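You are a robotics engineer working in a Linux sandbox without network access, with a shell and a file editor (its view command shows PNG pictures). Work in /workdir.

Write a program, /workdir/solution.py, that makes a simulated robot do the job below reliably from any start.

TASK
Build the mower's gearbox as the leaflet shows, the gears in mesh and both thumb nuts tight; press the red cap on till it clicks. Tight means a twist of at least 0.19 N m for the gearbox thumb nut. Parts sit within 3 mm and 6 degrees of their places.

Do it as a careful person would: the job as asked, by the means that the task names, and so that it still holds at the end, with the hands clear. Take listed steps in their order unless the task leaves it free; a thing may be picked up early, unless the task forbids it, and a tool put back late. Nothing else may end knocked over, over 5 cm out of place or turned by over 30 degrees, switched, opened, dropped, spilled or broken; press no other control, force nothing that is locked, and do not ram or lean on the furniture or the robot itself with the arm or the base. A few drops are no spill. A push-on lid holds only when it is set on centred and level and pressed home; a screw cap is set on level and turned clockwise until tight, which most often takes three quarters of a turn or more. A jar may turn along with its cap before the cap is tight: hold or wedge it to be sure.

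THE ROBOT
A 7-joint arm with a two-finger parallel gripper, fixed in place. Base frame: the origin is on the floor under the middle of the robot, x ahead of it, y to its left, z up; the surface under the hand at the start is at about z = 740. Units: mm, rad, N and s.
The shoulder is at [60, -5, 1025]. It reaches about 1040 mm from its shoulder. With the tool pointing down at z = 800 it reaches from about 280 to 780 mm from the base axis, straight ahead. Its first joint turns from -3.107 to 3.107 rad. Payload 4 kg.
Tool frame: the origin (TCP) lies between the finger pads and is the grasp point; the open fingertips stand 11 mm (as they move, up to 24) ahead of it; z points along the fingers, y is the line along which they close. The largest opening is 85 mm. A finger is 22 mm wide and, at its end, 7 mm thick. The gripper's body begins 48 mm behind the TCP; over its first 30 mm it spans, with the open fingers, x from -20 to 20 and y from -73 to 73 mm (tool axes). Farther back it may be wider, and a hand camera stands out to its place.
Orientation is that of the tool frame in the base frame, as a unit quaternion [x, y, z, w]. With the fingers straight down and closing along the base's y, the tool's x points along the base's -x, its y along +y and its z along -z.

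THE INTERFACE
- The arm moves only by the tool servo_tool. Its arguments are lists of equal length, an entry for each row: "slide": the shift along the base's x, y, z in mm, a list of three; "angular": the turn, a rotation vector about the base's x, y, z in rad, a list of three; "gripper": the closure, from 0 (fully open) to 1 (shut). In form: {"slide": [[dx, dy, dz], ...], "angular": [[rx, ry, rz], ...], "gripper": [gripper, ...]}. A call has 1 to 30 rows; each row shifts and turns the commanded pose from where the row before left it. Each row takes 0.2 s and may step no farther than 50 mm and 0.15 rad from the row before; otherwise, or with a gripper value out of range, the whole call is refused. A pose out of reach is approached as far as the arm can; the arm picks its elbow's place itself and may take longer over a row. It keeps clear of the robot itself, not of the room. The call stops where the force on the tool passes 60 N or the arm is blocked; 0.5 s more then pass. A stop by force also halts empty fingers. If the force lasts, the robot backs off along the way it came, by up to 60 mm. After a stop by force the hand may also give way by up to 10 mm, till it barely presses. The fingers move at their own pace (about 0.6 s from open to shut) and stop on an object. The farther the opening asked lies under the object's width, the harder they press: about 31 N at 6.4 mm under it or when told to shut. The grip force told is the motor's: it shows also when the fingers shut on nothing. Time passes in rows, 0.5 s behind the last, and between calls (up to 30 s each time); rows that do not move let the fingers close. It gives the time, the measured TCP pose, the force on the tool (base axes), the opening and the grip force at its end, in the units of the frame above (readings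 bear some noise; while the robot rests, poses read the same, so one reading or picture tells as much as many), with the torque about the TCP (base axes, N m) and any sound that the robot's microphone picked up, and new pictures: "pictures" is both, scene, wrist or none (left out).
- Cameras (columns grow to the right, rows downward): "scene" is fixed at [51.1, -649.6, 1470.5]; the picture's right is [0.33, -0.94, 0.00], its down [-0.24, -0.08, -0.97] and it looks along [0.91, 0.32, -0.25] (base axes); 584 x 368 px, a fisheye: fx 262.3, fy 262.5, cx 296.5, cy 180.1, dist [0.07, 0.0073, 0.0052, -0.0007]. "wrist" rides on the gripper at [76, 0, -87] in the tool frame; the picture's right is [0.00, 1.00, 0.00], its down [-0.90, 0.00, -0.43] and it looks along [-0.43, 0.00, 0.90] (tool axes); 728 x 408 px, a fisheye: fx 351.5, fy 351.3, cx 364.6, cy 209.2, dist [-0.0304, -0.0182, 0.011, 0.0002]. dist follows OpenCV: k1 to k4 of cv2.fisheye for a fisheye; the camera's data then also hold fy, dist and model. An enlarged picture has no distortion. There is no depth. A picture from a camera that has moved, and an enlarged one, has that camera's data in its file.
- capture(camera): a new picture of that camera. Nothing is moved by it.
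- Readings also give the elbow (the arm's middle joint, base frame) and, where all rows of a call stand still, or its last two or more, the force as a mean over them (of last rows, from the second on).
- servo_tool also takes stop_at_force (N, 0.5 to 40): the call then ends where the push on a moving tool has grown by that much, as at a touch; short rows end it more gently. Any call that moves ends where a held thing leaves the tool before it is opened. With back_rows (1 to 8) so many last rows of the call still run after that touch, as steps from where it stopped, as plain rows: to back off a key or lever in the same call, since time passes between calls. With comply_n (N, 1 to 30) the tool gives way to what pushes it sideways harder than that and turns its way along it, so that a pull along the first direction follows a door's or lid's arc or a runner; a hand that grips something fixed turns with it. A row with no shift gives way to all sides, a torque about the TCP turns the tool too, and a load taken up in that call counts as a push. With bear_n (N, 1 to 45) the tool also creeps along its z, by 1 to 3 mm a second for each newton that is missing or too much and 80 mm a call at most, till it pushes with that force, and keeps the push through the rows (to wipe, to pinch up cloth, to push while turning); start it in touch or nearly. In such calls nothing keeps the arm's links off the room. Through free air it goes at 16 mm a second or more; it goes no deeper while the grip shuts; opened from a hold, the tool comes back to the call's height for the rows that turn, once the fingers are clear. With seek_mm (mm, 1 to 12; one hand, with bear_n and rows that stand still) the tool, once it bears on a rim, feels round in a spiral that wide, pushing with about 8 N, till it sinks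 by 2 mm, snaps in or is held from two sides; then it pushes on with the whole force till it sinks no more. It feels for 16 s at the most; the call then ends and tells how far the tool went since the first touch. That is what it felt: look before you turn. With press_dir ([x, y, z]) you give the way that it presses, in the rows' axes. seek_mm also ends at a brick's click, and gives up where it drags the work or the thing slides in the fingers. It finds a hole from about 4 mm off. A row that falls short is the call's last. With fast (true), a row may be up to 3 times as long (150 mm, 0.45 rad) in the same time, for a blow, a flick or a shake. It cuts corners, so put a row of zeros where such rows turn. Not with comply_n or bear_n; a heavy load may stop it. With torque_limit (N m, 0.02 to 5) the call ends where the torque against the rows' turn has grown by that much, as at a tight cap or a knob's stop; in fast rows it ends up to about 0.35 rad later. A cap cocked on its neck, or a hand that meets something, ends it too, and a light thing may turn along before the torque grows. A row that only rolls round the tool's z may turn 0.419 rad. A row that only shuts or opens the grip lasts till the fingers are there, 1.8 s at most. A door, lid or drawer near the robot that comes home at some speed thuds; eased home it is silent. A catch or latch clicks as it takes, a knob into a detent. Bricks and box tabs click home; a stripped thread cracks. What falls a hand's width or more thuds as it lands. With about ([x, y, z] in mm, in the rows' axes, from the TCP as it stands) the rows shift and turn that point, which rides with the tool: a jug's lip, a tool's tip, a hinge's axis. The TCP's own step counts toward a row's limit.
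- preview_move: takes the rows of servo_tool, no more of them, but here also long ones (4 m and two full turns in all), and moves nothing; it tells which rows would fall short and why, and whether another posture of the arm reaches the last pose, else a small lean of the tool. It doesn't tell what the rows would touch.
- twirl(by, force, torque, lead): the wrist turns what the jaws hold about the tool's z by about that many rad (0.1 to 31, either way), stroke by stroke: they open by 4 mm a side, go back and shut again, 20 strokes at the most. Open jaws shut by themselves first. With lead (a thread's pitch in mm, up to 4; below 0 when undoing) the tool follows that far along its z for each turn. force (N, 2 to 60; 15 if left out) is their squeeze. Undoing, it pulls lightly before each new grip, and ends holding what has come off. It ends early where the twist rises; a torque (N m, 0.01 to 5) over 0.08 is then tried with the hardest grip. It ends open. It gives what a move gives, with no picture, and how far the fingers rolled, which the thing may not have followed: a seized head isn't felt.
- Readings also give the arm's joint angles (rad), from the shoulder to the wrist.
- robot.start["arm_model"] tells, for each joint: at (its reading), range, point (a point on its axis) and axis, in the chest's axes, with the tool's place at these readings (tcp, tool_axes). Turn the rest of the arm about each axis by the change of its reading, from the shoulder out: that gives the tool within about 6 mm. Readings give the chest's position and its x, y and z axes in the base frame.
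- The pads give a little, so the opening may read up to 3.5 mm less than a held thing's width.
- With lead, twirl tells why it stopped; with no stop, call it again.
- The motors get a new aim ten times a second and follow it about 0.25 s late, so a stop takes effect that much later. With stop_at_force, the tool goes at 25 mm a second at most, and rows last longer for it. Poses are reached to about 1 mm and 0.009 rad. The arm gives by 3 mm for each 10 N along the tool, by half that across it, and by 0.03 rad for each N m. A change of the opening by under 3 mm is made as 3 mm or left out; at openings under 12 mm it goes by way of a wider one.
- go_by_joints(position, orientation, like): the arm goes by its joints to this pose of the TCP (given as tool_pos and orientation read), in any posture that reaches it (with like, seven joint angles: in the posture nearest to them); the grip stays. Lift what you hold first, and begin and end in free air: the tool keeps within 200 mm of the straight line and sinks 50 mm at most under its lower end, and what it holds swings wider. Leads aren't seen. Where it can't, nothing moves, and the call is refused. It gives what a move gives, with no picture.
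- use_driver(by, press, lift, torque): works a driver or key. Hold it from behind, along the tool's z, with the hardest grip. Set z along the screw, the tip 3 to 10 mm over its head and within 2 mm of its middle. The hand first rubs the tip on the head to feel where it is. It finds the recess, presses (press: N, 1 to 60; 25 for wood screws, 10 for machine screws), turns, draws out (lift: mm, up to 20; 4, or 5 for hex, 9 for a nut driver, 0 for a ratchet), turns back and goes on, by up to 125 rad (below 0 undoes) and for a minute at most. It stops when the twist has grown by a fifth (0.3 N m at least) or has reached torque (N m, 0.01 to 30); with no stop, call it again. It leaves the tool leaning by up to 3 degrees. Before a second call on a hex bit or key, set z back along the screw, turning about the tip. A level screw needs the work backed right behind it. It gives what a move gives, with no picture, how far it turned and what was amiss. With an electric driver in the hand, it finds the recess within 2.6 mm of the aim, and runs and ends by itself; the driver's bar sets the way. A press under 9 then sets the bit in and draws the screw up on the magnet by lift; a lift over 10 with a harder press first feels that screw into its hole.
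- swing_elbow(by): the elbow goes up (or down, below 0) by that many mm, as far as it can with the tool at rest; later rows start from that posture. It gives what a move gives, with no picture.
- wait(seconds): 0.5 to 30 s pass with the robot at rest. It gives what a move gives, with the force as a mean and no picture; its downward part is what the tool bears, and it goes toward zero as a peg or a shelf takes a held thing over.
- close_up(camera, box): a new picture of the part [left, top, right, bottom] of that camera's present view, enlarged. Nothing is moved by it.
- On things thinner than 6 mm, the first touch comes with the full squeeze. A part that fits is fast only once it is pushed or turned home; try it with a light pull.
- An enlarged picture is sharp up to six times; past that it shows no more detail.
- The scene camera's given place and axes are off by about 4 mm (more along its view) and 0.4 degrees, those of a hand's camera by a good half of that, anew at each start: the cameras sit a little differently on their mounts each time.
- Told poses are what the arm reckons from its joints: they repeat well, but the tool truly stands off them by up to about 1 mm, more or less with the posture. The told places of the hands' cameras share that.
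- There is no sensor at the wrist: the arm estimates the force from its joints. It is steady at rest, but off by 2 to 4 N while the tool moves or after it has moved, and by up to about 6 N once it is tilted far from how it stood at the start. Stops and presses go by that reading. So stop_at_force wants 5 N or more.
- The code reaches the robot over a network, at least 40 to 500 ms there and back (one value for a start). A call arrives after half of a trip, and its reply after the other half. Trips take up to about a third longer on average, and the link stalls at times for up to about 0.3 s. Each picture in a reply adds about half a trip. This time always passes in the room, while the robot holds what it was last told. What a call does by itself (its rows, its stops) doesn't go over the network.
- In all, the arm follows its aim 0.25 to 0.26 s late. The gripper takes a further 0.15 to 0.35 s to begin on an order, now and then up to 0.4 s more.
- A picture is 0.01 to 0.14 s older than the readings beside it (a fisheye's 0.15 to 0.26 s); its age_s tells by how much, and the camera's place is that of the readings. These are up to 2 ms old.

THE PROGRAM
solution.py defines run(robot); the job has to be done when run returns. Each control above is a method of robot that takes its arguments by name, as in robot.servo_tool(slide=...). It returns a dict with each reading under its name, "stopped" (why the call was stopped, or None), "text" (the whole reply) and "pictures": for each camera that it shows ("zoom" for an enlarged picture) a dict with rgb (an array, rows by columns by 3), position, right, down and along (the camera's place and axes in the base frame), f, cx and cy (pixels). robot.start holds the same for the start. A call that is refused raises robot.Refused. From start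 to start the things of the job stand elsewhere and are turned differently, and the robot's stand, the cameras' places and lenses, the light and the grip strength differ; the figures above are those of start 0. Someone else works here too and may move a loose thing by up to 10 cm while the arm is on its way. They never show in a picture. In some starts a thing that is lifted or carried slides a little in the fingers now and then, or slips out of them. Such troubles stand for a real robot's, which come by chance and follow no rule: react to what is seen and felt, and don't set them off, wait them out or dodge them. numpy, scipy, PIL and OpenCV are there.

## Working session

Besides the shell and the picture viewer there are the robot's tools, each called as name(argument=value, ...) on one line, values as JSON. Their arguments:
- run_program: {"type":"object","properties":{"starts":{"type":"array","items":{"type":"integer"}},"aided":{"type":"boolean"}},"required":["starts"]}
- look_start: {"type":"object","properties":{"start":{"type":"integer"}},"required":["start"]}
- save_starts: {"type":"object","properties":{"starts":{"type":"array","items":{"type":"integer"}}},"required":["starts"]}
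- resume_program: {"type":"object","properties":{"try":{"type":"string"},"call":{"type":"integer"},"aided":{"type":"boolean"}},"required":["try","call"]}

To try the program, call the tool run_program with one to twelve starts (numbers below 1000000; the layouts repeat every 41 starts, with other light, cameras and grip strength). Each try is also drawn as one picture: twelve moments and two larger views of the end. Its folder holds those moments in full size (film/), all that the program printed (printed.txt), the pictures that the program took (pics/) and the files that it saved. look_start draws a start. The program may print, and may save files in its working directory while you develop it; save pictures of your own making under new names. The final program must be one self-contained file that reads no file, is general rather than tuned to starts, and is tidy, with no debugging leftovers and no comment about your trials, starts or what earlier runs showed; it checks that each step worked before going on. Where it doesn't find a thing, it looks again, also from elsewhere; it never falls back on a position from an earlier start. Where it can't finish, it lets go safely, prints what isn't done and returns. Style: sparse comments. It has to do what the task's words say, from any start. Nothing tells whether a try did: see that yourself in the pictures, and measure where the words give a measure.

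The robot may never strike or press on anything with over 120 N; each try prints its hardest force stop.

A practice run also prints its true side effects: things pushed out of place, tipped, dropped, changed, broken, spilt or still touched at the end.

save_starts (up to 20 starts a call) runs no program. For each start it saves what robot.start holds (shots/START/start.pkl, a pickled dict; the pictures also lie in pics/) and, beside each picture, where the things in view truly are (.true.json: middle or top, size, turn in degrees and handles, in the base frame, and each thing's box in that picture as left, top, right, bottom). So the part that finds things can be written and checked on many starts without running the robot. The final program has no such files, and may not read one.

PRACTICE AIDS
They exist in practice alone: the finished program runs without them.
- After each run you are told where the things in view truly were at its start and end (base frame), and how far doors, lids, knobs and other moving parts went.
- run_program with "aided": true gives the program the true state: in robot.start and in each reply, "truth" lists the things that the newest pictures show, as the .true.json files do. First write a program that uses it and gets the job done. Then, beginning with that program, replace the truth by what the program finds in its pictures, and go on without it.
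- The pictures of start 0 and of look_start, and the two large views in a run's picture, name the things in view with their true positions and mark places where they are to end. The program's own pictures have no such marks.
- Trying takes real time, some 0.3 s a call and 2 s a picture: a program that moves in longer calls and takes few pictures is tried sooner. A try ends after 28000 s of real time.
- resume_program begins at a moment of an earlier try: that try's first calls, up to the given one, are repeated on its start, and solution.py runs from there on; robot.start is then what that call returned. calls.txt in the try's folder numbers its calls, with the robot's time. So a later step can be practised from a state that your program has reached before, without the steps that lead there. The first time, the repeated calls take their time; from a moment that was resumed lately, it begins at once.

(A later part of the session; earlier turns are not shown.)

```bash
cd /workdir && sed -n 1160,1705p solution.py
```

```text
USUAL = {kind: (0,) for kind in STOCK if kind != "plain shaft"} | {"thumb nut": (79,), "input shaft": (0, 103)}
FALLEN = {"bushing": (73, 180), "dowel pin": (90,), "plain shaft": (0, 90), "output shaft": (90,), "input shaft": (60,),
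          "short spacer": (90,), "long spacer": (90,), "double gear": (180,), "bronze gear": (180,),
          "thumb nut": (0, 180), "pulley": (90, 180), "red cap": (90, 180)}
REVERSIBLE = ("dowel pin", "plain shaft", "short spacer", "long spacer")
SURE, LIKELY, POSSIBLE, FAINT = 0.42, 0.3, 0.21, 0.16


class World:
    def __init__(self, arm):
        self.arm = arm
        self.pilot = Pilot(arm, self.obstacles)
        self.housing = None
        self.fixed, self.loose = [], []
        self.views, self.lost_at, self.unsure = [], [], []

    @property
    def things(self):
        return self.fixed + self.loose

    def others(self, thing):
        return [other for other in self.things if other is not thing]

    def obstacles(self, without=None):
        blocks = [block for thing in self.others(without) for block in thing.blocks]
        if self.housing:
            left, right, front, back = BENCH
            blocks += [self.housing.pose(prism(rectangle(right + 5, right + 900, front - 600, back), BENCH_Z, 1800)),
                       self.housing.pose(prism(rectangle(left, right, back, back + 100), BENCH_Z, 1000))]
        return blocks

    def find_housing(self):
        arm, model = self.arm, MODELS["housing"]
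        for azimuth, radius in [(a, r) for r in (560, 400, 720) for a in (0, 0.75, -0.75, 0.37, -0.37, 1.3, -1.3)]:
            target = arm.shoulder * (1, 1, 0) + polar(radius, azimuth, RIM_Z)
            view = self.pilot.view_from(target, 430, 260, lowest=SAFE_Z)
            poses = [pose for d in patch(140, 140) for pose in spun(model, *(target + d)[:2], 0, np.arange(24) * PI / 24)]
            value, pose = search([view], model, poses, patch(70, 10), 10)
            for _ in range(2 if value > 0.15 else 0):
                centre = pose(model.centre)
                view = self.pilot.view_from(vec(*centre[:2], RIM_Z), 430, 190, lowest=SAFE_Z)
                poses = spun(model, *centre[:2], 0, pose.yaw + grid((0, PI), (-0.05, 0, 0.05)).sum(1))
                value, pose = search([view], model, poses, grid(span(130, 4), span(16, 4), (0,)) @ pose.R.T, 4, tries=6)
                if value > 0.45:
                    self.housing = Thing("housing", pose)
                    self.fixed.append(self.housing)
                    return
        raise Failed("the housing was not found")

    def survey(self, requests):
        """The views that the arm can take, out of those asked for."""
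        views = []
        for request in requests:
            with suppress(Failed):
                views.append(self.pilot.view_from(*request))
        return views

    def overview(self):
        places = grid((-410, -155, 100, 355, 610), (-140, 150), (BENCH_Z,))
        places = np.vstack([places[::2], places[::-2]])
        return self.survey((self.housing.pose(place), 500, 215, None, 0.0, SAFE_Z) for place in places)

    def calibrate(self, views):
        """Learns how the camera sits on its mount, from views of the housing from all sides."""
        housing, camera = self.housing, self.arm.camera
        views = list(views)
        for u, distance, yaw, slant in ((20, 200, PI, 0.2), (100, 330, 0.7 * PI, 0.25), (100, 240, PI / 2, 0.3),
                                        (100, 330, 0.3 * PI, -0.2), (180, 200, 0, 0.2)):
            yaws = housing.pose.yaw + yaw + vec(0, 0.3, -0.3, 0.7, -0.7)
            views += self.survey([(housing.pose((u, 0, 800)), distance, 0.5 * distance, yaws, slant, 880)])

        def place(x):
            camera.mount(x[3:])
            return Pose.flat(x[0], x[1], 0, x[2])

        starts = [np.r_[housing.pose(shift)[:2], housing.pose.yaw, camera.error] for shift in patch(5, 5)]
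        x, support = max((fit(views, visible_edges(housing.model), place, start, [10, 10, 0.05, 3, 3, 3, 0.01, 0.01, 0.01],
                              (30, 20, 12, 8, 5, 3, 2, 2)) for start in starts), key=lambda result: result[1])
        housing.pose = place(x)
        if support < 0.4:
            raise Failed("the camera could not be calibrated")
        return views

    def of_kind(self, *kinds):
        return [thing for thing in self.things if thing.kind in kinds]

    def unfitted(self, kind):
        return STOCK.get(kind, 1) - sum(thing.kind == kind for thing in self.fixed)

    def is_surplus(self, thing):
        """Whether all the parts of its kind are accounted for by likelier ones."""
        def merit(part):
            return part.trust + (part in self.fixed) + 0.2 * (part.tilt < 0.1)

        return sum(other is not thing and merit(other) > merit(thing) for other in self.of_kind(thing.kind)) >= STOCK[thing.kind]

    @property
    def furniture(self):
        return self.of_kind("housing", "cover", "rack", "leaflet")

    def on_bench(self, points, margin=0):
        u, v, _ = self.housing.pose.inv(points).T
        return np.minimum.reduce([u - BENCH[0], BENCH[1] - u, v - BENCH[2], BENCH[3] - v]) > margin

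    def balance(self, views):
        """Learns the colours of the grey housing and the blue bench."""
        def hue(points):
            seen = [view.pixels(view.project(points[view.shows(points, [self.housing])]), 2) for view in views]
            return np.median(np.hstack([np.array(view.hues())[:2, pixels] for view, pixels in zip(views, seen)]), 1)

        self.arm.camera.cast += hue(self.housing.pose(grid(np.arange(-10, 210, 5), span(35, 5), (FLOOR_Z,))))
        self.arm.camera.bench = hue(self.housing.pose(grid(np.arange(*BENCH[:2], 20), np.arange(*BENCH[2:], 20), (BENCH_Z,))))[0]

    def find_leaflet(self, views):
        model = MODELS["leaflet"]
        poses = [self.housing.pose @ Pose.flat(u, 200, BENCH_Z, yaw) for u in (-60, 90, 240) for yaw in span(0.45, 0.05)]
        shifts = grid(span(80, 8), span(110, 8), (0,)) @ self.housing.pose.R.T
        value, pose = search(views, model, poses, shifts, 8, [self.housing], tries=5)
        if value < LIKELY / 2:
            raise Failed("the leaflet was not found")
        self.fixed = [self.housing, Thing("leaflet", pose)]

    @staticmethod
    def colouring(kind, views, points):
        """How much each point has the colour of the cover or the rack, in the view where it has most."""
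        colour = COLOURS.index(MODELS[kind].stripes[0][0])
        return np.max([np.zeros(len(points))] + [view.likeness[view.pixels(view.project(points), 2), colour] * view.shows(points)
                                                 for view in views], 0)

    def find_board(self, kind, views):
        """Looks for the cover or the rack on the bench, where its colour is densest."""
        model = MODELS[kind]
        shape = [len(np.arange(*limits, 10)) for limits in (BENCH[:2], BENCH[2:])]
        points = self.housing.pose(grid(np.arange(*BENCH[:2], 10), np.arange(*BENCH[2:], 10), (BENCH_Z + 12,)))
        density = cv2.GaussianBlur(self.colouring(kind, views, points).reshape(shape), (0, 0), 4.5).ravel()
        for _ in range(3):
            place = points[density.argmax()]
            density[np.linalg.norm(points - place, axis=1) < 110] = 0
            poses = spun(model, *place[:2], BENCH_Z, np.arange(72) * PI / 36)
            near = sorted(views, key=lambda view: np.linalg.norm(view.project(place) - view.rows / 2))[:2]
            value, pose = search(near, model, poses, patch(60, 6), 6, self.of_kind("housing", "leaflet"), tries=6)
            if value > LIKELY:
                self.loose.append(Thing(kind, pose, value))
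                return

    def find_leaning_cover(self):
        """Looks for the cover in every attitude in which it may have come down on the housing."""
        model = MODELS["cover"]
        views = self.survey((self.housing.pose((u, -50, 800)), 450, 240, None, 0.0, SAFE_Z) for u in (-50, 100, 250))
        points = self.housing.pose(grid(np.arange(-200, 400, 8), np.arange(BENCH[2], 140, 8), (800,)))
        green = points[self.colouring("cover", views, points) > 180]
        if len(green) < 100:
            return
        green = green[np.linalg.norm(green - np.median(green, 0), axis=1) < 185]
        centre = green.mean(0)
        yaw = heading(np.linalg.svd(green - centre, full_matrices=False)[2][0])
        ground = HeightMap([block for thing in self.fixed for block in thing.blocks], centre - 300, centre + 300, 2.0, BENCH_Z)
        tops, underside, rough = ground.grown(4), grid(np.arange(-60, 261, 10), span(70, 10), (0,)), []
        underside = underside[model.relief.at(underside) > 0]
        for end, twist, pitch, roll in grid((0, PI), span(0.16, 0.08), span(0.5, 0.1), span(1.2, 0.15)):
            R = turn(UP * (yaw + end + twist)) @ turn(EY * pitch) @ turn(EX * roll)
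            pose, shifts = Pose(centre - R @ model.centre, R), patch(40, 8)
            shifts[:, 2] = (ground.at(pose(underside) + shifts[:, None], tops) - pose(underside)[:, 2]).max(1)
            values, _ = match(views, model, pose, shifts, 10)
            rough.append((values.max(), pose.moved(shifts[values.argmax()])))
        poses = [refine(views, model, pose, 2 * FREE, 15) for _, pose in sorted(rough, key=lambda guess: -guess[0])[:20]]
        value, pose = search(views, model, poses, patch(4, 2), 2, spread=FREE)
        if value > max([SURE] + [cover.trust for cover in self.of_kind("cover")]):
            self.loose = [thing for thing in self.loose if thing.kind != "cover"] + [Thing("cover", pose, value)]

    def find_racked_shafts(self, views):
        model = MODELS["plain shaft"]
        for rack in self.of_kind("rack") * (len(self.of_kind("plain shaft")) < STOCK["plain shaft"]):
            for at in RACK:
                pose = refine(views, model, Pose(rack.pose((*at, RACK_TOP - RACK_DEPTH))), FLAT / 5, 2, self.furniture)
                shaft = Thing("plain shaft", pose, score(views, model, pose, self.furniture)[0])
                if shaft.trust > FAINT and not self.collides(shaft):
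                    self.loose.append(shaft)

    def ground(self, centre, half, sloping=False):
        """The heights of what a part may rest on, with or without the slope of the leaflet."""
        blocks = [block for thing in self.fixed + self.of_kind("cover", "rack") if thing.kind != "leaflet" for block in thing.blocks]
        blocks += [block - 20 * UP for leaflet in self.of_kind("leaflet") * sloping for block in leaflet.blocks]
        return HeightMap(blocks, centre - half, centre + half, 1.0, BENCH_Z)

    def footing(self, ground, centre, half, step):
        """Places round the centre, grouped by the height of what a part would stand on there."""
        points = patch(half, step) + centre * (1, 1, 0)
        heights, beside = np.round(ground.at(points)), np.round(ground.at(points, ground.grown(2)))
        around = np.round(ground.at(points, cv2.erode(ground.z, disc(3))))
        allowed = (beside == heights) & ((around == heights) | (heights < FLOOR_Z)) & (heights < RIM_Z + 6)
        for leaflet in self.of_kind("leaflet"):
            allowed &= leaflet.model.relief.at(leaflet.pose.inv(points)) < 40
        allowed &= self.on_bench(points, -6)
        return [(z, points[allowed & (heights == z)]) for z in np.unique(heights[allowed])]

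    @staticmethod
    def perches(ground, centre, half, step, radius):
        """Places round the centre, grouped by the height of the tallest thing that a wheel would come to lie on."""
        points = patch(half, step) + centre * (1, 1, 0)
        heights = np.round(ground.at(points, ground.grown(0.8 * radius)))
        return [(z, points[heights == z]) for z in np.unique(heights[heights > FLOOR_Z])]

    def rough_guesses(self, views, rests, place):
        """Likely poses for each kind and tilt; place(model, lift) gives where to search, how widely, and a weight."""
        rough = []
        for kind, tilts in rests.items():
            model = MODELS[kind]
            step = 2.0 if model.radius < 8 else 3.0
            for tilt in np.radians(tilts):
                centre, half, weight = place(model, model.resting(0, 0, 0, tilt)(model.centre)[2])
                probes = patch(half + model.radius, (half + model.radius) / 2) + vec(*centre[:2], BENCH_Z + 1)
                others = [t for t in self.furniture if any(t.hides(probes, view.eye).any() for view in views)]
                turns = 1 if tilt % PI == 0 else int(np.clip(model.size / 2, 16, 40))
                ground = self.ground(centre, half + model.size / 2 + 4)
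                levels = self.footing(ground, centre, half, step)
                if "gear" in kind and not tilt:
                    levels += self.perches(ground, centre, half, step, model.radius)
                for z, points in levels:
                    for yaw in np.arange(turns) * 2 * PI / turns:
                        pose = model.resting(0, 0, z, tilt, yaw)
                        free = points[ground.clears(pose(model.kernel), points)] if ground.z.max() > z else points
                        if len(free):
                            values, _ = match(views, model, pose, free, step, others)
                            rough.append(Thing(kind, pose.moved(free[values.argmax()]), values.max() * weight))
        return rough

    def polish(self, views, rough, most=3):
        """The best of the rough guesses, fitted to the views."""
        rough = sorted(rough, key=lambda thing: -thing.trust)
        found = []
        for guess in rough:
            if guess.trust < 0.6 * rough[0].trust or len(found) >= 8:
                break
            if sum(thing.kind == guess.kind for thing in found) < most and not self.collides(guess):
                yaws = span(0.09, 0.03) if guess.freedom is LYING else [0]
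                poses = [guess.pose.turned(UP * yaw, guess.centre) for yaw in yaws]
                trust, pose = search(views, guess.model, poses, patch(5, 1), 1.6, self.furniture, FLAT, 1)
                found.append(Thing(guess.kind, pose, trust))
        return sorted(found, key=lambda thing: -thing.trust)

    def strays(self, view, without=None):
        """Masks of the spots in a picture that no known thing accounts for."""
        scale = view.f / (view.eye[2] - BENCH_Z)
        uv = grid(np.arange(0, view.cols, 8), np.arange(0, view.rows, 8))
        over = self.on_bench(view.on_plane(uv, BENCH_Z)).reshape(view.cols // 8, -1).T.astype(np.uint8)
        over = cv2.erode(cv2.resize(over, (view.cols, view.rows)), disc(4 * scale)) > 0
        known = view.silhouette([block for thing in self.others(without) for block in thing.blocks], 4 * scale)
        mask = cv2.morphologyEx((view.foreground & over).astype(np.uint8), cv2.MORPH_CLOSE, disc(2 * scale))
        mask = cv2.morphologyEx(mask * ~known, cv2.MORPH_OPEN, disc(2.2 * scale))
        count, labels = cv2.connectedComponents(mask)
        return [labels == k for k in range(1, count)]
< truncated lines 253-293 >
        self.lost_at.append(thing.centre)

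    def recheck(self, thing, views):
        """Fits a loose thing anew where the views show it well, and forgets it if it is not there."""
        others = self.others(thing)
        views = [view for view in views if view.inside(view.project(thing.centre), 0.05 * view.rows)
                 and score([view], thing.model, thing.pose, others)[1] > 0.5]
        if views:
            views = sorted(views, key=lambda view: -view.scale(thing.centre))[:3]
            least = np.clip(0.7 * thing.trust, POSSIBLE, LIKELY) if thing.examined_as else LIKELY
            far = np.linalg.norm(views[0].eye - thing.centre) > 350
            thing.trust, thing.pose = search(views, thing.model, [thing.pose], patch(6, 2), 2, others, thing.freedom)
            if thing.trust < (FAINT if far else least):
                self.forget(thing)
            elif thing.trust < least:
                thing.inspected = False

    def review(self, views):
        """Brings what is known of the loose things up to date with the views."""
        for thing in list(self.loose):
            self.recheck(thing, views)
        for kind in ("cover", "rack"):
            if not self.of_kind(kind):
                self.find_board(kind, views)
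        self.find_racked_shafts(views)
        for _, view, spot in self.spots(views):
            if view.silhouette([block for thing in self.things for block in thing.blocks], 4)[spot].mean() < 0.7:
                thing = self.identify(spot, view, views)
                if thing and thing.trust > FAINT:
                    self.loose.append(thing)

    def take_stock(self):
        self.arm.follow([(pose, FAST) for pose in self.pilot.rise(self.arm.pose, SAFE_Z)])
        self.housing, self.fixed, self.loose = None, [], []
        self.find_housing()
        self.views = self.overview()
        self.balance(self.views)
        self.find_leaflet(self.views)
        self.views = self.calibrate(self.views)
        self.find_leaflet(self.views)
        self.review(self.views[:10])
        for kind in STOCK:
            self.gather(kind, self.unfitted(kind))
        self.views, self.lost_at = [], []

    def close_views(self, thing, *sides):
        radius = max(0.6 * thing.model.size, 45) + 25
        yaws = self.arm.azimuth(thing.centre) + SIDES
        views = self.survey((thing.centre, 2.5 * radius, radius, yaws + side, 0.4, 0.0, thing) for side in sides)
        if not views:
            self.loose.remove(thing)
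        return views

    def inspect(self, thing):
        """Looks closely at where a thing is thought to be."""
        views = self.close_views(thing, 0.0)
        self.review(views)
        for other in self.loose:
            other.inspected |= np.linalg.norm(other.centre - thing.centre) < 40
        return views

    def can_rest(self, guess, instead_of):
        """Whether a part in that pose would be borne on all sides of its middle."""
        model, centre = guess.model, guess.centre
        skin = guess.pose(np.vstack([polar(share * model.width_at(z, z), np.arange(12) * PI / 6, z)
                                     for z in np.linspace(0.5, model.height - 0.5, 24) for share in (0.5, 0.3)]))
        ground = HeightMap(self.obstacles(instead_of), centre - model.size, centre + model.size, 1.0, BENCH_Z)
        touching = (skin - centre)[ground.at(skin, ground.grown(3)) > skin[:, 2] - 4, :2].astype(np.float32)
        return len(touching) > 0 and cv2.pointPolygonTest(cv2.convexHull(touching), (0, 0), True) > -0.15 * model.size - 2

    def distinctness(self, thing, views):
        """Low for a slender part that fits the views as well when slid along its axis, as it does on a long edge."""
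        if thing.model.height < 5 * thing.model.radius:
            return 1.0
        here, *slid = [score(views, thing.model, thing.pose.moved(share * thing.model.height * thing.pose.axis), self.furniture)[0]
                       for share in (0, 0.5, -0.5)]
        return 1 - 0.6 * ramp(max(slid) / (here + 1e-3), 0.62, 0.85)

    def examine(self, thing, kind):
        """Looks at a thing from two sides and tries a kind of part on it in every attitude, as it may lean on something."""
        views = self.close_views(thing, 1.1, -1.1)
        if not views:
            return
        model, centre, least = MODELS[kind], thing.centre, np.clip(0.5 * thing.trust, POSSIBLE, LIKELY)
        others = [other for other in self.others(thing) if other in self.fixed or other.tilt < 0.1 or other.examined_as]
        ground, coarse = self.ground(centre, 100, sloping=True), max(2.0, model.size / 14)
        levels = np.unique(np.round(self.ground(centre, 100).at(patch(model.size / 2, 3) + centre)))
        levels = sorted(levels, key=lambda z: abs(centre[2] - model.size / 4 - z))[:3]
        tilts = np.linspace(0, PI, 17)[:9 if kind in REVERSIBLE else None]
        poses = [model.resting(*centre[:2], z, tilt, yaw) for z in levels for tilt in tilts
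                 for yaw in np.linspace(0, 2 * PI, 1 + int(30 * np.sin(tilt)), endpoint=False)]
        shifts = patch(16 + abs(model.size - thing.model.size) / 2 + (thing.trust < FAINT) * model.size / 3, coarse)
        trust, pose = search(views, model, poses, shifts, coarse, others, FREE, 10, ground)
        leaning = Thing(kind, pose, trust - 0.04)
        tilt = min(np.radians(USUAL.get(kind, ()) + FALLEN[kind]), key=lambda tilt: abs(tilt - leaning.tilt))
        rests = [model.resting(*leaning.centre[:2], z, tilt, heading(pose.axis)) for z in levels]
        trust, pose = search(views, model, rests, patch(5, 1), 1.5, others, ground=ground)
        guesses = [Thing(kind, pose, trust)] + [leaning] * (leaning.freedom is LYING)
        if "gear" in kind and thing.kind == kind:
            trust, pose = search(views, model, [refine(views, model, thing.pose, FREE, 2, others)], patch(3, 1), 1.5, others, FREE)
            guesses += [Thing(kind, pose, trust)] * bool(0 < pose.axis[2] < 0.998)
        rival = max((guess for guess in guesses if self.can_rest(guess, thing)), key=lambda guess: guess.trust,
                    default=Thing(kind, pose, 0.0))
        thing.trust, thing.pose = search(views, thing.model, [thing.pose], patch(4, 1), 1.5, others, thing.freedom)
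        covered = np.zeros(2)
        for view in views:
            masks = [view.silhouette(guess.blocks, 3 * view.scale(centre)) for guess in (thing, rival)]
            spots = np.any([np.zeros_like(masks[0])] + self.strays(view, thing), 0)
            covered += [(mask & spots).sum() + 200 * view.scale(centre) ** 2 for mask in masks]
        if (rival.trust - 0.06) * covered[1] ** 0.7 > thing.trust * covered[0] ** 0.7 and rival.trust > 0.7 * thing.trust:
            thing.kind, thing.model, thing.pose, thing.trust = kind, model, rival.pose, rival.trust
        sunk = thing.freedom is LYING and not ground.clears(thing.pose(thing.model.kernel), UP[None])[0]
        thing.trust *= 0.4 if sunk else self.distinctness(thing, views)
        thing.inspected = True
        thing.examined_as.add(kind)
        if thing.trust < least:
            self.forget(thing)
        elif thing.trust > SURE:
            self.loose = [other for other in self.loose if other.kind not in STOCK or other.trust > thing.trust
                          or thing not in self.collides(other)]

    def circuit(self):
        """Closer views into the housing and of its ledge from all round."""
        housing = self.housing.pose
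        places = [(u, v, PI / 2 if v >= 0 else -PI / 2, 0.5 * (v != 0)) for v in (-65, 0, 65) for u in (-30, 100, 230)]
        return self.survey((housing((u, v, 765)), 280, 110, housing.yaw + yaw + vec(0, 0.5, -0.5, 1, -1, PI), slant)
                           for u, v, yaw, slant in places)

    def propped(self, kind, views):
        """Guesses at a wheel that stands on the bench and leans on the leaflet."""
        model, (width, lean, height) = MODELS[kind], LEAFLET
        for leaflet in self.of_kind("leaflet") * int(model.radius > model.height):
            shifts = grid(span(width, 2.5), span(5, 2.5) - 3, (0,)) @ leaflet.pose.R.T
            for slope in np.radians(np.arange(20, 61, 5)):
                for pose in (model.resting(0, 0, 0, slope, -PI / 2), model.resting(0, 0, 0, PI - slope, PI / 2)):
                    _, y, z = pose(np.vstack(model.blocks)).T
                    pose = leaflet.pose @ pose.moved(EY * np.min(z * lean / height - y))
                    for stretch in np.array_split(shifts, 5):
                        values, _ = match(views, model, pose, stretch, 2.5)
                        yield Thing(kind, pose.moved(stretch[values.argmax()]), values.max())

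    def tucked(self, kind, views, tilts):
        """Guesses at a part on or beside other things and along the bench's edge."""
        tiles = patch(1100, 36) + vec(*self.housing.centre[:2], BENCH_Z)
        tiles = tiles[self.on_bench(tiles, -25)]
        clutter = HeightMap([block for thing in self.things if thing.kind != "leaflet" for block in thing.blocks],
                            tiles.min(0), tiles.max(0), 4.0, BENCH_Z)
        edge = self.housing.pose.inv(tiles)[:, 1] < BENCH[2] + 35
        for tile in tiles[edge | (clutter.at(tiles, clutter.grown(22)) > BENCH_Z)]:
            for view in views:
                if view.inside(view.project(tile)):
                    yield from self.rough_guesses([view], {kind: tilts}, lambda model, lift: (tile, 18, 1))

    def hunt(self, kind, views):
        """Where a part may be: at the spots that were not made out, then where no spot would show it."""
        places = []
        for area, view, spot in self.spots(views):
            place = view.on_plane(np.argwhere(spot)[:, ::-1].mean(0), BENCH_Z + 10)
            if area > 40 and len(places) < 4 and all(np.linalg.norm(place - other) > 30 for other in places):
                places.append(place)
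                yield Thing(kind, MODELS[kind].resting(*place[:2], BENCH_Z), 0.0)
        for rough in (self.propped(kind, views), self.tucked(kind, views, USUAL.get(kind, ())), self.tucked(kind, views, FALLEN[kind])):
            found = []
            for guess in sorted(rough, key=lambda thing: -thing.trust)[:60]:
                if not self.collides(guess) and all(np.linalg.norm(guess.centre - other.centre) > 10 for other in found):
                    near = [view for view in views if score([view], guess.model, guess.pose, self.things)[1] > 0.5]
                    values = [search([view], guess.model, [guess.pose], patch(3, 1), 1.5, self.things)[0] for view in near]
                    guess.trust = np.mean(sorted(values + [0, FAINT])[-2:]) * self.distinctness(guess, near) ** 0.5
                    found.append(guess)
            yield from [thing for thing in sorted(found, key=lambda thing: -thing.trust)[:3] if thing.trust > POSSIBLE]

    def doubtful(self):
        """The parts that are faint or do not stand, for as long as they are known."""
        for thing in sorted(self.loose, key=lambda thing: -thing.model.size):
            if thing in self.loose and thing.kind in STOCK and (thing.trust < SURE or thing.tilt > 0.1):
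                yield thing

    def searches(self, kind):
        """Searches ever more widely, pausing after each attempt."""
        yield
        nearby = []
        while self.lost_at:
            views = self.survey([(vec(*self.lost_at.pop()[:2], BENCH_Z), 400, 170)])
            self.review(views)
            nearby += views
            yield
        for take_views in (None, self.overview, self.circuit, self.overview):
            views = take_views() if take_views else self.views + nearby
            if take_views:
                self.review(views)
                yield
            if kind == "cover":
                self.find_leaning_cover()
                yield
                continue
            for thing in self.doubtful():
                if not thing.inspected:
                    self.inspect(thing)
                    yield
            for thing in self.doubtful():
                if kind not in thing.examined_as:
                    self.examine(thing, kind)
                    yield
            for thing in self.hunt(kind, views):
                self.loose.append(thing)
                self.examine(thing, kind)
                if thing in self.loose and thing.trust < SURE and "gear" in kind:
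                    self.inspect(thing)
                if thing in self.loose and thing.trust < SURE:
                    self.loose.remove(thing)
                    self.unsure.append(thing)
                yield

    def reconsider(self, kind):
        """Takes the best of the unsure finds for the missing part; tells whether there was one."""
        finds = sorted((thing for thing in self.unsure if thing.kind == kind and thing.trust > LIKELY), key=lambda thing: -thing.trust)
        self.loose += finds[:1]
        self.unsure = []
        return bool(finds)

    def gather(self, kind, count):
        """The loose parts of a kind, once so many are known or the search is exhausted."""
        for _ in self.searches(kind):
            for thing in self.doubtful():
                if thing.kind == kind and not thing.inspected:
                    self.inspect(thing)
            for thing in self.doubtful():
                if thing.kind == kind and kind not in thing.examined_as:
                    self.examine(thing, kind)
            if sum(thing.kind == kind and thing.trust > LIKELY for thing in self.loose) >= count:
                break
        return [thing for thing in self.loose if thing.kind == kind]

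    def free_places(self, radius, near):
        """A few bare places on the bench, within easy reach and away from its edge, the nearest first."""
        low = self.arm.shoulder - 900
        room = HeightMap(self.obstacles(), low, low + 1800, 4.0, BENCH_Z)
        space = 4 * cv2.distanceTransform((room.z <= BENCH_Z).astype(np.uint8), cv2.DIST_L2, 5)
        places = self.housing.pose(grid(np.arange(-400, 600, 20), np.arange(-240, 120, 20), (BENCH_Z,)))
        reach = np.linalg.norm((places - self.arm.shoulder)[:, :2], axis=1)
        cost = (np.linalg.norm(places - near, axis=1) + 3 * np.maximum(abs(reach - 520) - 70, 0)
                + 12 * np.maximum(radius + 70 - room.at(places, space), 0) + 150 * ~self.on_bench(places, 100))
        usable = self.on_bench(places, radius + 30) & (room.at(places, space) > radius + 15)
        chosen = []
        for place in places[usable][np.argsort(cost[usable])]:
            if len(chosen) < 4 and all(np.linalg.norm(place - other) > 70 for other in chosen):
                chosen.append(place)
        return chosen

# ---------------------------------------------------------------- holding parts

# The stretches of each part's axis that the pads may take; the first one is for fitting it.
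ZONES = {"bushing": [(14.2, 22), (1, 13)], "dowel pin": [(17, 28), (9, 19)], "plain shaft": [(54, 80), (28, 52)],
```

```bash
cd /workdir && sed -n 1705,2190p solution.py
```

```text
ZONES = {"bushing": [(14.2, 22), (1, 13)], "dowel pin": [(17, 28), (9, 19)], "plain shaft": [(54, 80), (28, 52)],
         "output shaft": [(28, 48.5), (2, 20)], "input shaft": [(50, 81), (2, 20)], "short spacer": [(1, 9)],
         "long spacer": [(6, 22)], "double gear": [(11, 24)], "bronze gear": [(11, 19)],
         "thumb nut": [(20, 32), (1, 18)], "pulley": [(1, 14)], "red cap": [(2, 12)], "cover": [(8, 24)] * 2}
# A heavy shaft that lies would swing round in a hold far from its centre of mass.
LYING_ZONES = ZONES | {"input shaft": [(38, 62), (50, 81), (2, 20)]}
HANDLE, HANDLE_WIDTHS = vec(90, 0, 0), (12.0, 70.0)
FLAT_PARTS = ("double gear", "bronze gear", "cover")
HOVER, RELEASE_GAP = 55.0, 3.5


class Lost(Failed):
    """A part is not where it was, or has left the fingers."""


class Hold:
    """A way to hold a part: its pose in the tool's axes, the point of it between the pads and its width there."""

    def __init__(self, pose, middle, width, cost=0.0):
        self.pose, self.middle, self.width, self.cost = pose, middle, width, cost

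    @property
    def lean(self):
        return np.arccos(np.clip(-self.pose.axis[2], -1, 1))


@lru_cache(maxsize=None)
def holds(kind, zone=0, lying=False):
    z0, z1 = (LYING_ZONES if lying else ZONES)[kind][zone]
    middle, half = UP * (z0 + z1) / 2, (z1 - z0) / 2
    width = HANDLE_WIDTHS[zone] if kind == "cover" else MODELS[kind].width_at(z0 + 0.5, z1 - 0.5)
    depths = [half - 0.5] + [depth for depth in (8, 5, 3, 1.5, 0) if depth < half - 1.5]
    leans = np.radians([0] + [side * lean for lean in (5, 10, 15, 21, 28, 35, 42, *range(50, 150, 10)) for side in (1, -1)])
    tip, ways = fingertip(width), []
    for lean, x, depth in np.vstack([grid(leans, (0, 4, -4, 7, -7), depths), grid(leans, (8.9, -8.9), (2.2,))]):
        R = turn(EY * lean) @ DOWN
        pose = Pose(vec(x, 0, tip - depth) - R @ middle, R)
        px, _, pz = pose(UP * np.arange(z0 + 0.25, z1, 0.5)[:, None]).T
        contact = 0.5 * ramp(np.minimum(11 - abs(px), tip - pz), 0, 3).sum()
        if contact > 1.8:
            ways.append(Hold(pose, middle, width, 3 / (contact + 0.1) + 0.03 * abs(x) + 0.5 * zone))
    return ways


@lru_cache(maxsize=None)
def end_holds(kind):
    """Holds by the two end faces, for a part that lies along a wall."""
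    model, ways = MODELS[kind], []
    if model.height > FULL_OPENING - 5:
        return ways
    face = min(8, *(model.rz[model.rz[:, 1] == z, 0].max() for z in (0, model.height)))
    for side, x, depth in grid((1, -1), (0, 5, -5, 8.5, -8.5, 9.5, -9.5), (0.85, 0.3)):
        R = np.array([side * EY, side * UP, EX])
        pose = Pose(vec(x, 0, fingertip(model.height) - depth * face) - R @ model.centre, R)
        ways.append(Hold(pose, model.centre, model.height, 1.6 + 0.06 * abs(x) - 0.6 * depth))
    return ways


def spins(pose, count=24, first=0.0):
    return [pose @ Pose.flat(0, 0, 0, first + 2 * PI * k / count) for k in range(count)]


class Site:
    """Rates the poses of the hand that go with a part's poses at one place."""

    def __init__(self, world, thing, poses, taking=False):
        self.arm, self.poses = world.arm, poses
        self.gaps, self.misses = ((8, 4, 2.5), thing.misses) if taking else ((RELEASE_GAP,), ())
        self.clearance = Clearance(world.obstacles(thing), poses[0].p)
        self.level = Pose(thing.pose.p) @ thing.pose.inv if taking and thing.kind in FLAT_PARTS else Pose()
        self.itself = Clearance([self.level(block) for block in thing.blocks] * taking, self.level(thing.centre), thing.model.size / 2 + 15)
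        self.turns = np.array([pose.R[2] for pose in poses])
        self.best = lru_cache(maxsize=None)(self.rate)

    def tilts(self, hold):
        return np.arccos(np.clip(-self.turns @ hold.pose.R[2], -1, 1))

    def rate(self, hold):
        """(cost, pose of the part, opening) for the best of the poses."""
        best = (np.inf, None, None)
        for pose, tilt in zip(self.poses, self.tilts(hold)):
            tool = pose @ hold.pose.inv
            if tilt > 1.15 or tilt ** 2 > best[0]:
                continue
            ease = min(self.arm.ease(tool), self.arm.ease(tool.moved(UP * HOVER)))
            nearly_shut = tool(hand_points(round(hold.width + 5)))
            if ease < 0.08 or not self.itself(self.level(nearly_shut)):
                continue
            cost = tilt ** 2 + 0.25 * (1 - ease) ** 2 + 0.3 * self.clearance.blocks_sight(tool(LENS), pose(hold.middle))
            cost += sum(np.linalg.norm(rotvec_of(tool.R @ R.T)) < 0.6 for R in self.misses)
            for gap in self.gaps:
                opening = min(hold.width + 2 * gap, FULL_OPENING)
                margin = self.clearance(np.vstack([nearly_shut, tool(hand_points(round(opening)))]))
                if margin and cost + 0.9 / margin + 0.5 / gap < best[0]:
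                    best = (cost + 0.9 / margin + 0.5 / gap, pose, opening)
        return best


class Plan:
    def __init__(self, cost, hold, start, opening, end):
        self.cost, self.hold, self.start, self.opening, self.end = cost, hold, start, opening, end


def plan_carry(ways, source, target):
    """The best way to take a part at one site and leave it at the other, or None."""
    best = Plan(np.inf, None, None, None, None)
    bounds = [hold.cost + source.tilts(hold).min() ** 2 + target.tilts(hold).min() ** 2 for hold in ways]
    for k in np.argsort(bounds):
        if bounds[k] + 0.35 > best.cost:
            break
        taking, start, opening = source.best(ways[k])
        if bounds[k] + taking < np.inf:
            leaving, end, _ = target.best(ways[k])
            if ways[k].cost + taking + leaving < best.cost:
                best = Plan(ways[k].cost + taking + leaving, ways[k], start, opening, end)
    return best if best.hold else None


def cheapest(plans):
    """The cheapest plan; earlier ones win when it is close."""
    return min(((plan.cost + 0.05 * k, k, plan) for k, plan in enumerate(plans) if plan), default=(None,))[-1]



class Gripper:
    """Takes parts, keeps track of them between the fingers, and lets them go."""

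    def __init__(self, world):
        self.world, self.arm, self.pilot = world, world.arm, world.pilot
        self.held = self.grip = self.zone = self.width = self.slide = self.origin = None
        self.middles = []

    @property
    def middle(self):
        """Where the camera sees the middle between the fingers, in the tool's axes."""
        return EY * np.median(self.middles or [0.0])

    @property
    def carried(self):
        return self.arm.pose @ self.grip

    @property
    def foot(self):
        """The point on the held part's bottom that lies under the fingers, in its own axes."""
        return self.zone * (1, 1, 0)

    @property
    def height(self):
        return self.carried(self.foot)[2]

    def check_held(self):
        """Notices a part that has left the fingers, or has slid till they hold a thinner stretch of it."""
        opening, model = self.arm.opening, self.held.model
        if opening > self.width - 2.5:
            return
        above = np.arange(self.zone[2], model.height) if self.held.kind in STOCK else ()
        thinner = [z for z in above if abs(model.width_at(z, z) - opening) < 2.5]
        if opening < 4 or not thinner:
            self.world.lost_at += [self.origin.p, self.carried.p]
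            kind, self.held = self.held.kind, None
            raise Lost(f"the {kind} slipped out of the fingers")
        slide = thinner[0] + 8 - self.zone[2]
        self.grip, self.zone, self.width = self.grip @ Pose(-UP * slide), self.zone + UP * slide, opening

    def move(self, pose, step=SLOW, **options):
        """Brings the held part to a pose."""
        self.arm.go(pose @ self.grip.inv, step, **options)
        self.check_held()

    def carry(self, pose):
        try:
            self.pilot.travel(pose @ self.grip.inv, load=self.grip(np.vstack(self.held.model.blocks)))
        finally:
            self.check_held()

    def locate(self, thing, views):
        others = self.world.others(thing)
        if score(views, thing.model, thing.pose, others)[1] < 0.3:
            return
        value, pose = search(views, thing.model, [thing.pose], patch(4, 1), 1.5, others, thing.freedom)
        if value < POSSIBLE:
            self.world.forget(thing)
            raise Lost(f"the {thing.kind} is no longer where it was")
        thing.pose = pose

    def take(self, thing, plan):
        arm, hold = self.arm, plan.hold
        axes = thing.pose.inv @ plan.start
        radius = min(0.5 * thing.model.size + 22, 100)

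        def grasp():
            return thing.pose @ axes @ hold.pose.moved(self.middle).inv

        thing.misses.append(grasp().R)
        thing.examined_as.clear()
        self.pilot.travel(grasp().moved(UP * HOVER), plan.opening)
        views = [arm.look(thing.centre, radius)]
        self.locate(thing, views)
        arm.go(grasp().moved(UP * (HOVER - 8)))
        arm.go(grasp(), 5.0, stop_at_force=8)
        if not arm.is_at(grasp(), 3.5):
            raise Lost(f"the fingers did not get down to the {thing.kind}")
        views.append(arm.look(thing.centre, radius))
        self.locate(thing, views[1:])
        freedom = np.maximum(thing.freedom, (0, 0, 0.5, 0, 0, 0))
        thing.pose = refine(views, thing.model, thing.pose, freedom, 1, self.world.others(thing))
        if np.linalg.norm(grasp().p - arm.pose.p) > 0.9:
            arm.go(grasp(), 2.0, stop_at_force=8)
        seen = arm.pose.inv @ thing.pose @ axes
        arm.set_opening(0)
        if not -4.5 < arm.opening - hold.width < 1.5:
            arm.set_opening(plan.opening)
            raise Lost(f"the fingers did not close on the {thing.kind} as they should")
        R = turn(EY * np.arctan2(np.cross(hold.pose.axis, seen.axis)[1], hold.pose.axis @ seen.axis)) @ hold.pose.R
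        self.grip, self.zone = Pose(seen(hold.middle) * (1, 0, 1) + self.middle - R @ hold.middle, R), hold.middle
        if thing.kind == "cover":
            self.grip, self.zone = self.grip @ axes.inv, axes(hold.middle)
        self.world.loose.remove(thing)
        self.held, self.width, self.slide, self.origin, thing.misses = thing, arm.opening, 0.0, self.carried, []
        self.move(self.carried.moved(UP * 25), 6.0)

    def sight(self, view):
        """Finds how the part sits between the fingers now, as it may have slid down; tells whether it is
        still about as it was taken."""
        model, tool, grip = self.held.model, view.tool, self.grip
        pivot, others = grip(self.zone), self.world.fixed
        steps = grid(span(1, 0.5), span(0.5 if self.middles else 2.0, 0.5), np.arange(-1 - round(self.slide), 14, 0.5))
        shifts = steps[:, :2] @ tool.R[:, :2].T - steps[:, 2:] * UP
        values = match([view], model, tool @ grip, shifts, 1.0, others)[0]
        best = np.argmax(values - 0.04 * abs(steps[:, 0]) - 0.01 * abs(steps[:, 2]))

        def place(x):
            return tool @ grip.turned(x[3:], pivot).moved(x[:3])

        x, _ = fit([view], visible_edges(model, others), place, np.r_[shifts[best] @ tool.R, 0, 0, 0],
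                   (0.7, 0.5, 0.7, 0.004, 0.02, 0.004), (4, 3, 2, 2))
        if "shaft" in self.held.kind and score([view], model, place(x), others)[0] < (POSSIBLE + LIKELY) / 2:
            return False
        self.grip, self.slide = tool.inv @ place(x), max(self.slide + steps[best, 2], 0)
        self.held.pose = place(x)
        self.middles.append(pivot[1] + x[1])
        return True

    def look_at_held(self):
        model = self.held.model
        return self.sight(self.arm.look(self.carried(self.foot + UP * model.centre[2]), min(model.size / 2 + 15, 100)))

    def release(self):
        thing, self.held = self.held, None
        thing.pose = self.carried
        self.arm.set_opening(self.width + 2 + 2 * RELEASE_GAP)
        return thing

    def back_off(self):
        self.arm.follow([(pose, 8.0) for pose in self.pilot.rise(self.arm.pose, self.arm.pose.p[2] + 70)])


ON_ITS_SIDE = {"bushing": 73, "dowel pin": 90, "plain shaft": 90, "output shaft": 90, "input shaft": 103,
               "short spacer": 90, "long spacer": 90, "thumb nut": 79, "pulley": 90, "red cap": 90}
DRAG_OPENING = 60


class Porter:
    """Fetches parts, and puts them down on the bench to take them in a better hold or to get them out of the way."""

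    def __init__(self, world, gripper):
        self.world, self.arm, self.gripper = world, world.arm, gripper

    def source(self, thing):
        """Looks closely at a thing; gives the site to take it from, or None if it is not there."""
        world = self.world
        views = world.inspect(thing)
        if thing in world.loose and thing.kind in STOCK and not thing.examined_as and (thing.tilt > 0.1 or thing.misses):
            world.examine(thing, thing.kind)
        if thing not in world.loose:
            return None
        height = thing.pose.p[2] + thing.model.lowest(thing.tilt) - BENCH_Z if thing.kind in STOCK else 0
        thing.pose = thing.pose.moved(UP * -height * (abs(height) < 1.5))
        if thing.kind == "double gear":
            poses = spins(thing.pose, 12, phase(views, thing, thing.model.tooth_edges(1), 12)[0] + PI / 12)
        else:
            ends = [thing.pose] + [thing.pose @ Pose(UP * thing.model.centre[2] * 2, DOWN)] * (thing.kind in REVERSIBLE)
            poses = [pose for end in ends for pose in spins(end, 24, heading(end.R[2]) * (thing.freedom is LYING))]
        return Site(world, thing, poses, taking=True)

    def choose(self, kind):
        """A loose part of the kind, and the site to take it from."""
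        for _ in range(6):
            stubborn = sum(thing.kind == kind and len(thing.misses) % 6 == 5 for thing in self.world.loose)
            known = self.world.gather(kind, 1 + stubborn)
            if not known and not self.uncover() and not self.world.reconsider(kind):
                break
            if known:
                thing = min(known, key=lambda t: (len(t.misses) // 2, t.trust < SURE, t.tilt > 0.2,
                                                  np.linalg.norm(t.centre - self.arm.pose.p)))
                source = self.source(thing)
                if source:
                    return thing, source
        raise Failed(f"no {kind} was found")

    def resting_sites(self, thing):
        """Sites on the bench for a part: first where it stands or tips onto its bottom, then where it lies on its
        side, turned so that it can be stood up from there, and last where it stays upside down."""
        model, places = thing.model, self.world.free_places(thing.model.size / 2, thing.centre)

        def tilted(tilt):
            sideways = vec(1.3, 1.6, 1.9, -1.3, -1.6, -1.9)
            return [Site(self.world, thing, [pose for yaw in self.arm.azimuth(place) + sideways
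                                             for pose in spins(model.resting(*place, tilt, yaw), 2)]) for place in places]

        upright = [Site(self.world, thing, spun(model, *place, np.arange(24) * PI / 12)) for place in places]
        if thing.kind not in ON_ITS_SIDE:
            yield upright
            return
        tipping, lying = 0.6 * np.arctan2(model.rz[1, 0], model.centre[2]), np.radians(ON_ITS_SIDE[thing.kind])
        yield upright + (tilted(tipping) if tipping > 0.5 and thing.tilt > 1 else [])
        yield tilted(lying) + (tilted(lying + 0.45) if thing.tilt > 2.5 else [])
        if thing.tilt > 2.5:
            yield tilted(PI)

    def put_down(self, pose):
        gripper = self.gripper
        gripper.carry(pose.moved(UP * 30))
        depth = 6 if gripper.look_at_held() else 50
        gripper.move(pose.moved(UP * 8), 5.0, stop_at_force=8)
        gripper.move(pose.moved(UP * -depth), 1.2, stop_at_force=6)
        thing = gripper.release()
        thing.pose = pose
        self.world.loose.append(thing)
        gripper.back_off()

    def put_aside(self, thing, source):
        """Moves a part to a free place on the bench, if it can be taken."""
        zones = range(len((LYING_ZONES if thing.lies else ZONES)[thing.kind]))
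        ways = [hold for zone in zones for hold in holds(thing.kind, zone, thing.lies)] + end_holds(thing.kind)
        for targets in self.resting_sites(thing):
            plan = cheapest(plan_carry(ways, source, target) for target in targets)
            if plan:
                self.gripper.take(thing, plan)
                self.put_down(plan.end)
                return True
        return False

    def clear(self, thing):
        source = self.source(thing)
        if source and self.world.is_surplus(thing):
            self.world.forget(thing)
        return thing in self.world.loose and self.put_aside(thing, source)

    def make_room(self, point, spared):
        """Moves the nearest part away from a point; tells whether there is more room than was thought."""
        def distance(thing):
            return np.linalg.norm((thing.centre - point)[:2]) - thing.model.size / 2

        near = [thing for thing in self.world.loose if thing is not spared and thing.kind in STOCK and distance(thing) < 100]
        return (any(thing in self.world.loose and self.clear(thing) for thing in sorted(near, key=distance))
                or any(thing not in self.world.loose for thing in near))

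    def shift_cover(self, point):
        """Puts the cover farther from a point that it lies close to."""
        for cover in self.world.loose:
            if cover.kind != "cover":
                continue
            outline = cover.pose(np.vstack([cover.model.all_edges(4)[0], grid(np.arange(-20, 230, 6), span(48, 6), (5,))]))
            shifts = np.array(sorted(patch(150, 10), key=np.linalg.norm))
            gaps = np.linalg.norm((outline + shifts[:, None] - point)[..., :2], axis=2).min(1)
            room = HeightMap(self.world.obstacles(cover), cover.centre - 400, cover.centre + 400, 2.0, BENCH_Z)
            free = (room.at(outline + shifts[:, None], room.grown(8)) <= BENCH_Z).all(1)
            good = free & (gaps > 55) & self.world.on_bench(cover.centre + shifts, 50)
            if gaps[0] < 35 and good.any():
                goal = cover.pose.moved(shifts[good][0])
                self.fetch_cover(goal, 0.5)
                self.put_down(goal)
                return True
        return False

    def ways_out(self, thing, clearance):
        """The directions in which a part can slide or roll, with what it gains in room and reach."""
        core = thing.pose(thing.model.kernel)
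        space = sum(np.minimum(cv2.distanceTransform(np.uint8(clearance.map.z < core[:, 2].min() + above), cv2.DIST_L2, 5), enough)
                    for above, enough in ((0, 30), (45, 60)))
        for way in polar(1.0, np.arange(24) * PI / 12):
            room = vec(*(clearance.map.at(core + way * length, space).min() for length in range(0, 50, 5)))
            strain = [max(abs(np.linalg.norm((thing.centre + way * length - self.arm.shoulder)[:2]) - 520), 150) for length in (0, 40)]
            gain = room.mean() - room[0] + 0.3 * (strain[0] - strain[1])
            if room[:5].min() > room[0] - 1 and gain > 0 and self.world.on_bench(thing.centre + 60 * way, 20):
                yield way, gain

    def drags(self, thing, clearance):
        """Ways to draw a part along with one fingertip on its top, as (cost, pose of the hand, shift)."""
        points, ways = np.vstack(thing.blocks), list(self.ways_out(thing, clearance))
        top = points[points[:, 2] > points[:, 2].max() - 1].mean(0)
        for yaw, pitch, roll in grid(np.arange(24) * PI / 12, span(0.45, 0.15), span(0.45, 0.15)):
            R, tilt = facing(yaw, pitch) @ turn(EX * roll), np.hypot(pitch, roll)
            if tilt > 0.5 or min(self.arm.ease(Pose(top + UP * z, R)) for z in (20, 20 + HOVER)) < 0.1:
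                continue
            hand = hand_points(DRAG_OPENING) @ R.T
            cost = 2 * tilt + sum(np.linalg.norm(rotvec_of(R @ tried.T)) < 0.4 for tried in thing.misses)
            for x, y, side in grid((0, 5, -5, 8, -8, 10, -10), (0, 2.5, -2.5), (1, -1)):
                tool = Pose(top + UP * 3 * tilt - R @ (x, y + side * (DRAG_OPENING / 2 + 3.5), fingertip(DRAG_OPENING)), R)
                margin = min(clearance(hand + tool.p), 4)
                for way, gain in ways if margin else ():
                    along, across, ahead = way @ R
                    pad = min((11 + x * np.sign(along)) / (abs(along) + 1e-3), (3.5 + y * np.sign(across)) / (abs(across) + 1e-3))
                    rolling = abs(np.cross(way, thing.pose.axis)[2])
                    length = min(2 * pad / rolling, 35) if rolling > 0.1 else 25
                    yield (cost + 0.03 * abs(x) + 0.1 * abs(y) + 0.5 / margin - ahead - np.log(gain * length * (2 - rolling)),
                           tool, way * length)

    def dislodge(self, thing):
        """Draws a part away from what it stands or lies against."""
        arm, world = self.arm, self.world
        clearance = Clearance(world.obstacles(thing), thing.centre)
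        for _, tool, shift in sorted(self.drags(thing, clearance), key=lambda drag: drag[0]):
            if all(clearance(tool.moved(share * shift)(hand_points(DRAG_OPENING))) for share in (0.25, 0.5, 0.75, 1)):
                thing.misses.append(tool.R)
                world.pilot.travel(tool.moved(UP * 30), DRAG_OPENING)
                arm.go(tool.moved(UP * 2), 4.0, stop_at_force=8)
                arm.bear_down(6)
                arm.shift(shift, 2.5, stop_at_force=15)
                self.gripper.back_off()
                thing.pose = thing.pose.moved(0.4 * shift)
                world.examine(thing, thing.kind)
                if thing in world.loose and thing.trust < SURE:
                    world.forget(thing)
                return True
        return False

    def uncover(self):
        """Stands up a part that lies, since it may hide another."""
        for thing in sorted(self.world.loose, key=lambda thing: -thing.model.size):
            if thing in self.world.loose and thing.tilt > 0.2:
                self.world.lost_at.append(thing.centre)
                if self.clear(thing) or thing not in self.world.loose:
                    return True
        return False

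    def fetch(self, kind, goal, most_lean):
        """Takes a part in a hold that suits the goal pose; gives the turn about its axis that it will have there."""
        if kind == "cover":
            return self.fetch_cover(goal, most_lean)
        for _ in range(8):
            thing, source = self.choose(kind)
            ways = [hold for hold in holds(kind, 0, thing.lies) if hold.lean <= most_lean + 0.01 and (most_lean or not hold.pose.p[0])]
            target = Site(self.world, thing, spins(goal))
            plan = plan_carry(ways, source, target)
            if plan:
                self.gripper.take(thing, plan)
                return plan.end.yaw - goal.yaw
            if all(target.best(hold)[1] is None for hold in ways):
                helped = self.make_room(goal.p, thing)
            else:
                helped = (self.put_aside(thing, source) or self.make_room(thing.centre, thing)
                          or self.shift_cover(thing.centre) or self.dislodge(thing))
            if not helped:
                thing.misses.append(np.eye(3))
                thing.examined_as.clear()
        raise Failed(f"there is no way to take the {kind}")

    def fetch_cover(self, goal, most_lean):
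        """Takes the cover by its handle's faces or, where the wrist cannot turn so far, by the handle's ends."""
        handles = [(Pose.flat(*HANDLE, PI * (side + 0.5 * (1 - zone))), [hold for hold in holds("cover", zone) if hold.lean < most_lean])
                   for zone in (0, 1) for side in (0, 1)]
        for _ in range(3):
            cover, _ = self.choose("cover")
            plan = cheapest(plan_carry(ways, Site(self.world, cover, [cover.pose @ handle], taking=True),
                                       Site(self.world, cover, [goal @ handle])) for handle, ways in handles)
            if plan:
                self.gripper.take(cover, plan)
                return 0.0
            self.make_room(cover.pose(HANDLE), cover)
        raise Failed("there is no way to take the cover")

    def put_back(self):
        """Puts down what the hand holds, as it holds it."""
        gripper = self.gripper
        thing, hold = gripper.held, Hold(gripper.grip, gripper.zone, gripper.width)
        thing.pose = gripper.carried
        poses = (site.best(hold)[1] for sites in self.resting_sites(thing) for site in sites)
        self.put_down(next(filter(None, poses), gripper.origin))


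# ---------------------------------------------------------------- the build

class Seat:
    """Where a part belongs in the housing's axes, the height at which it first meets something, and how far
```

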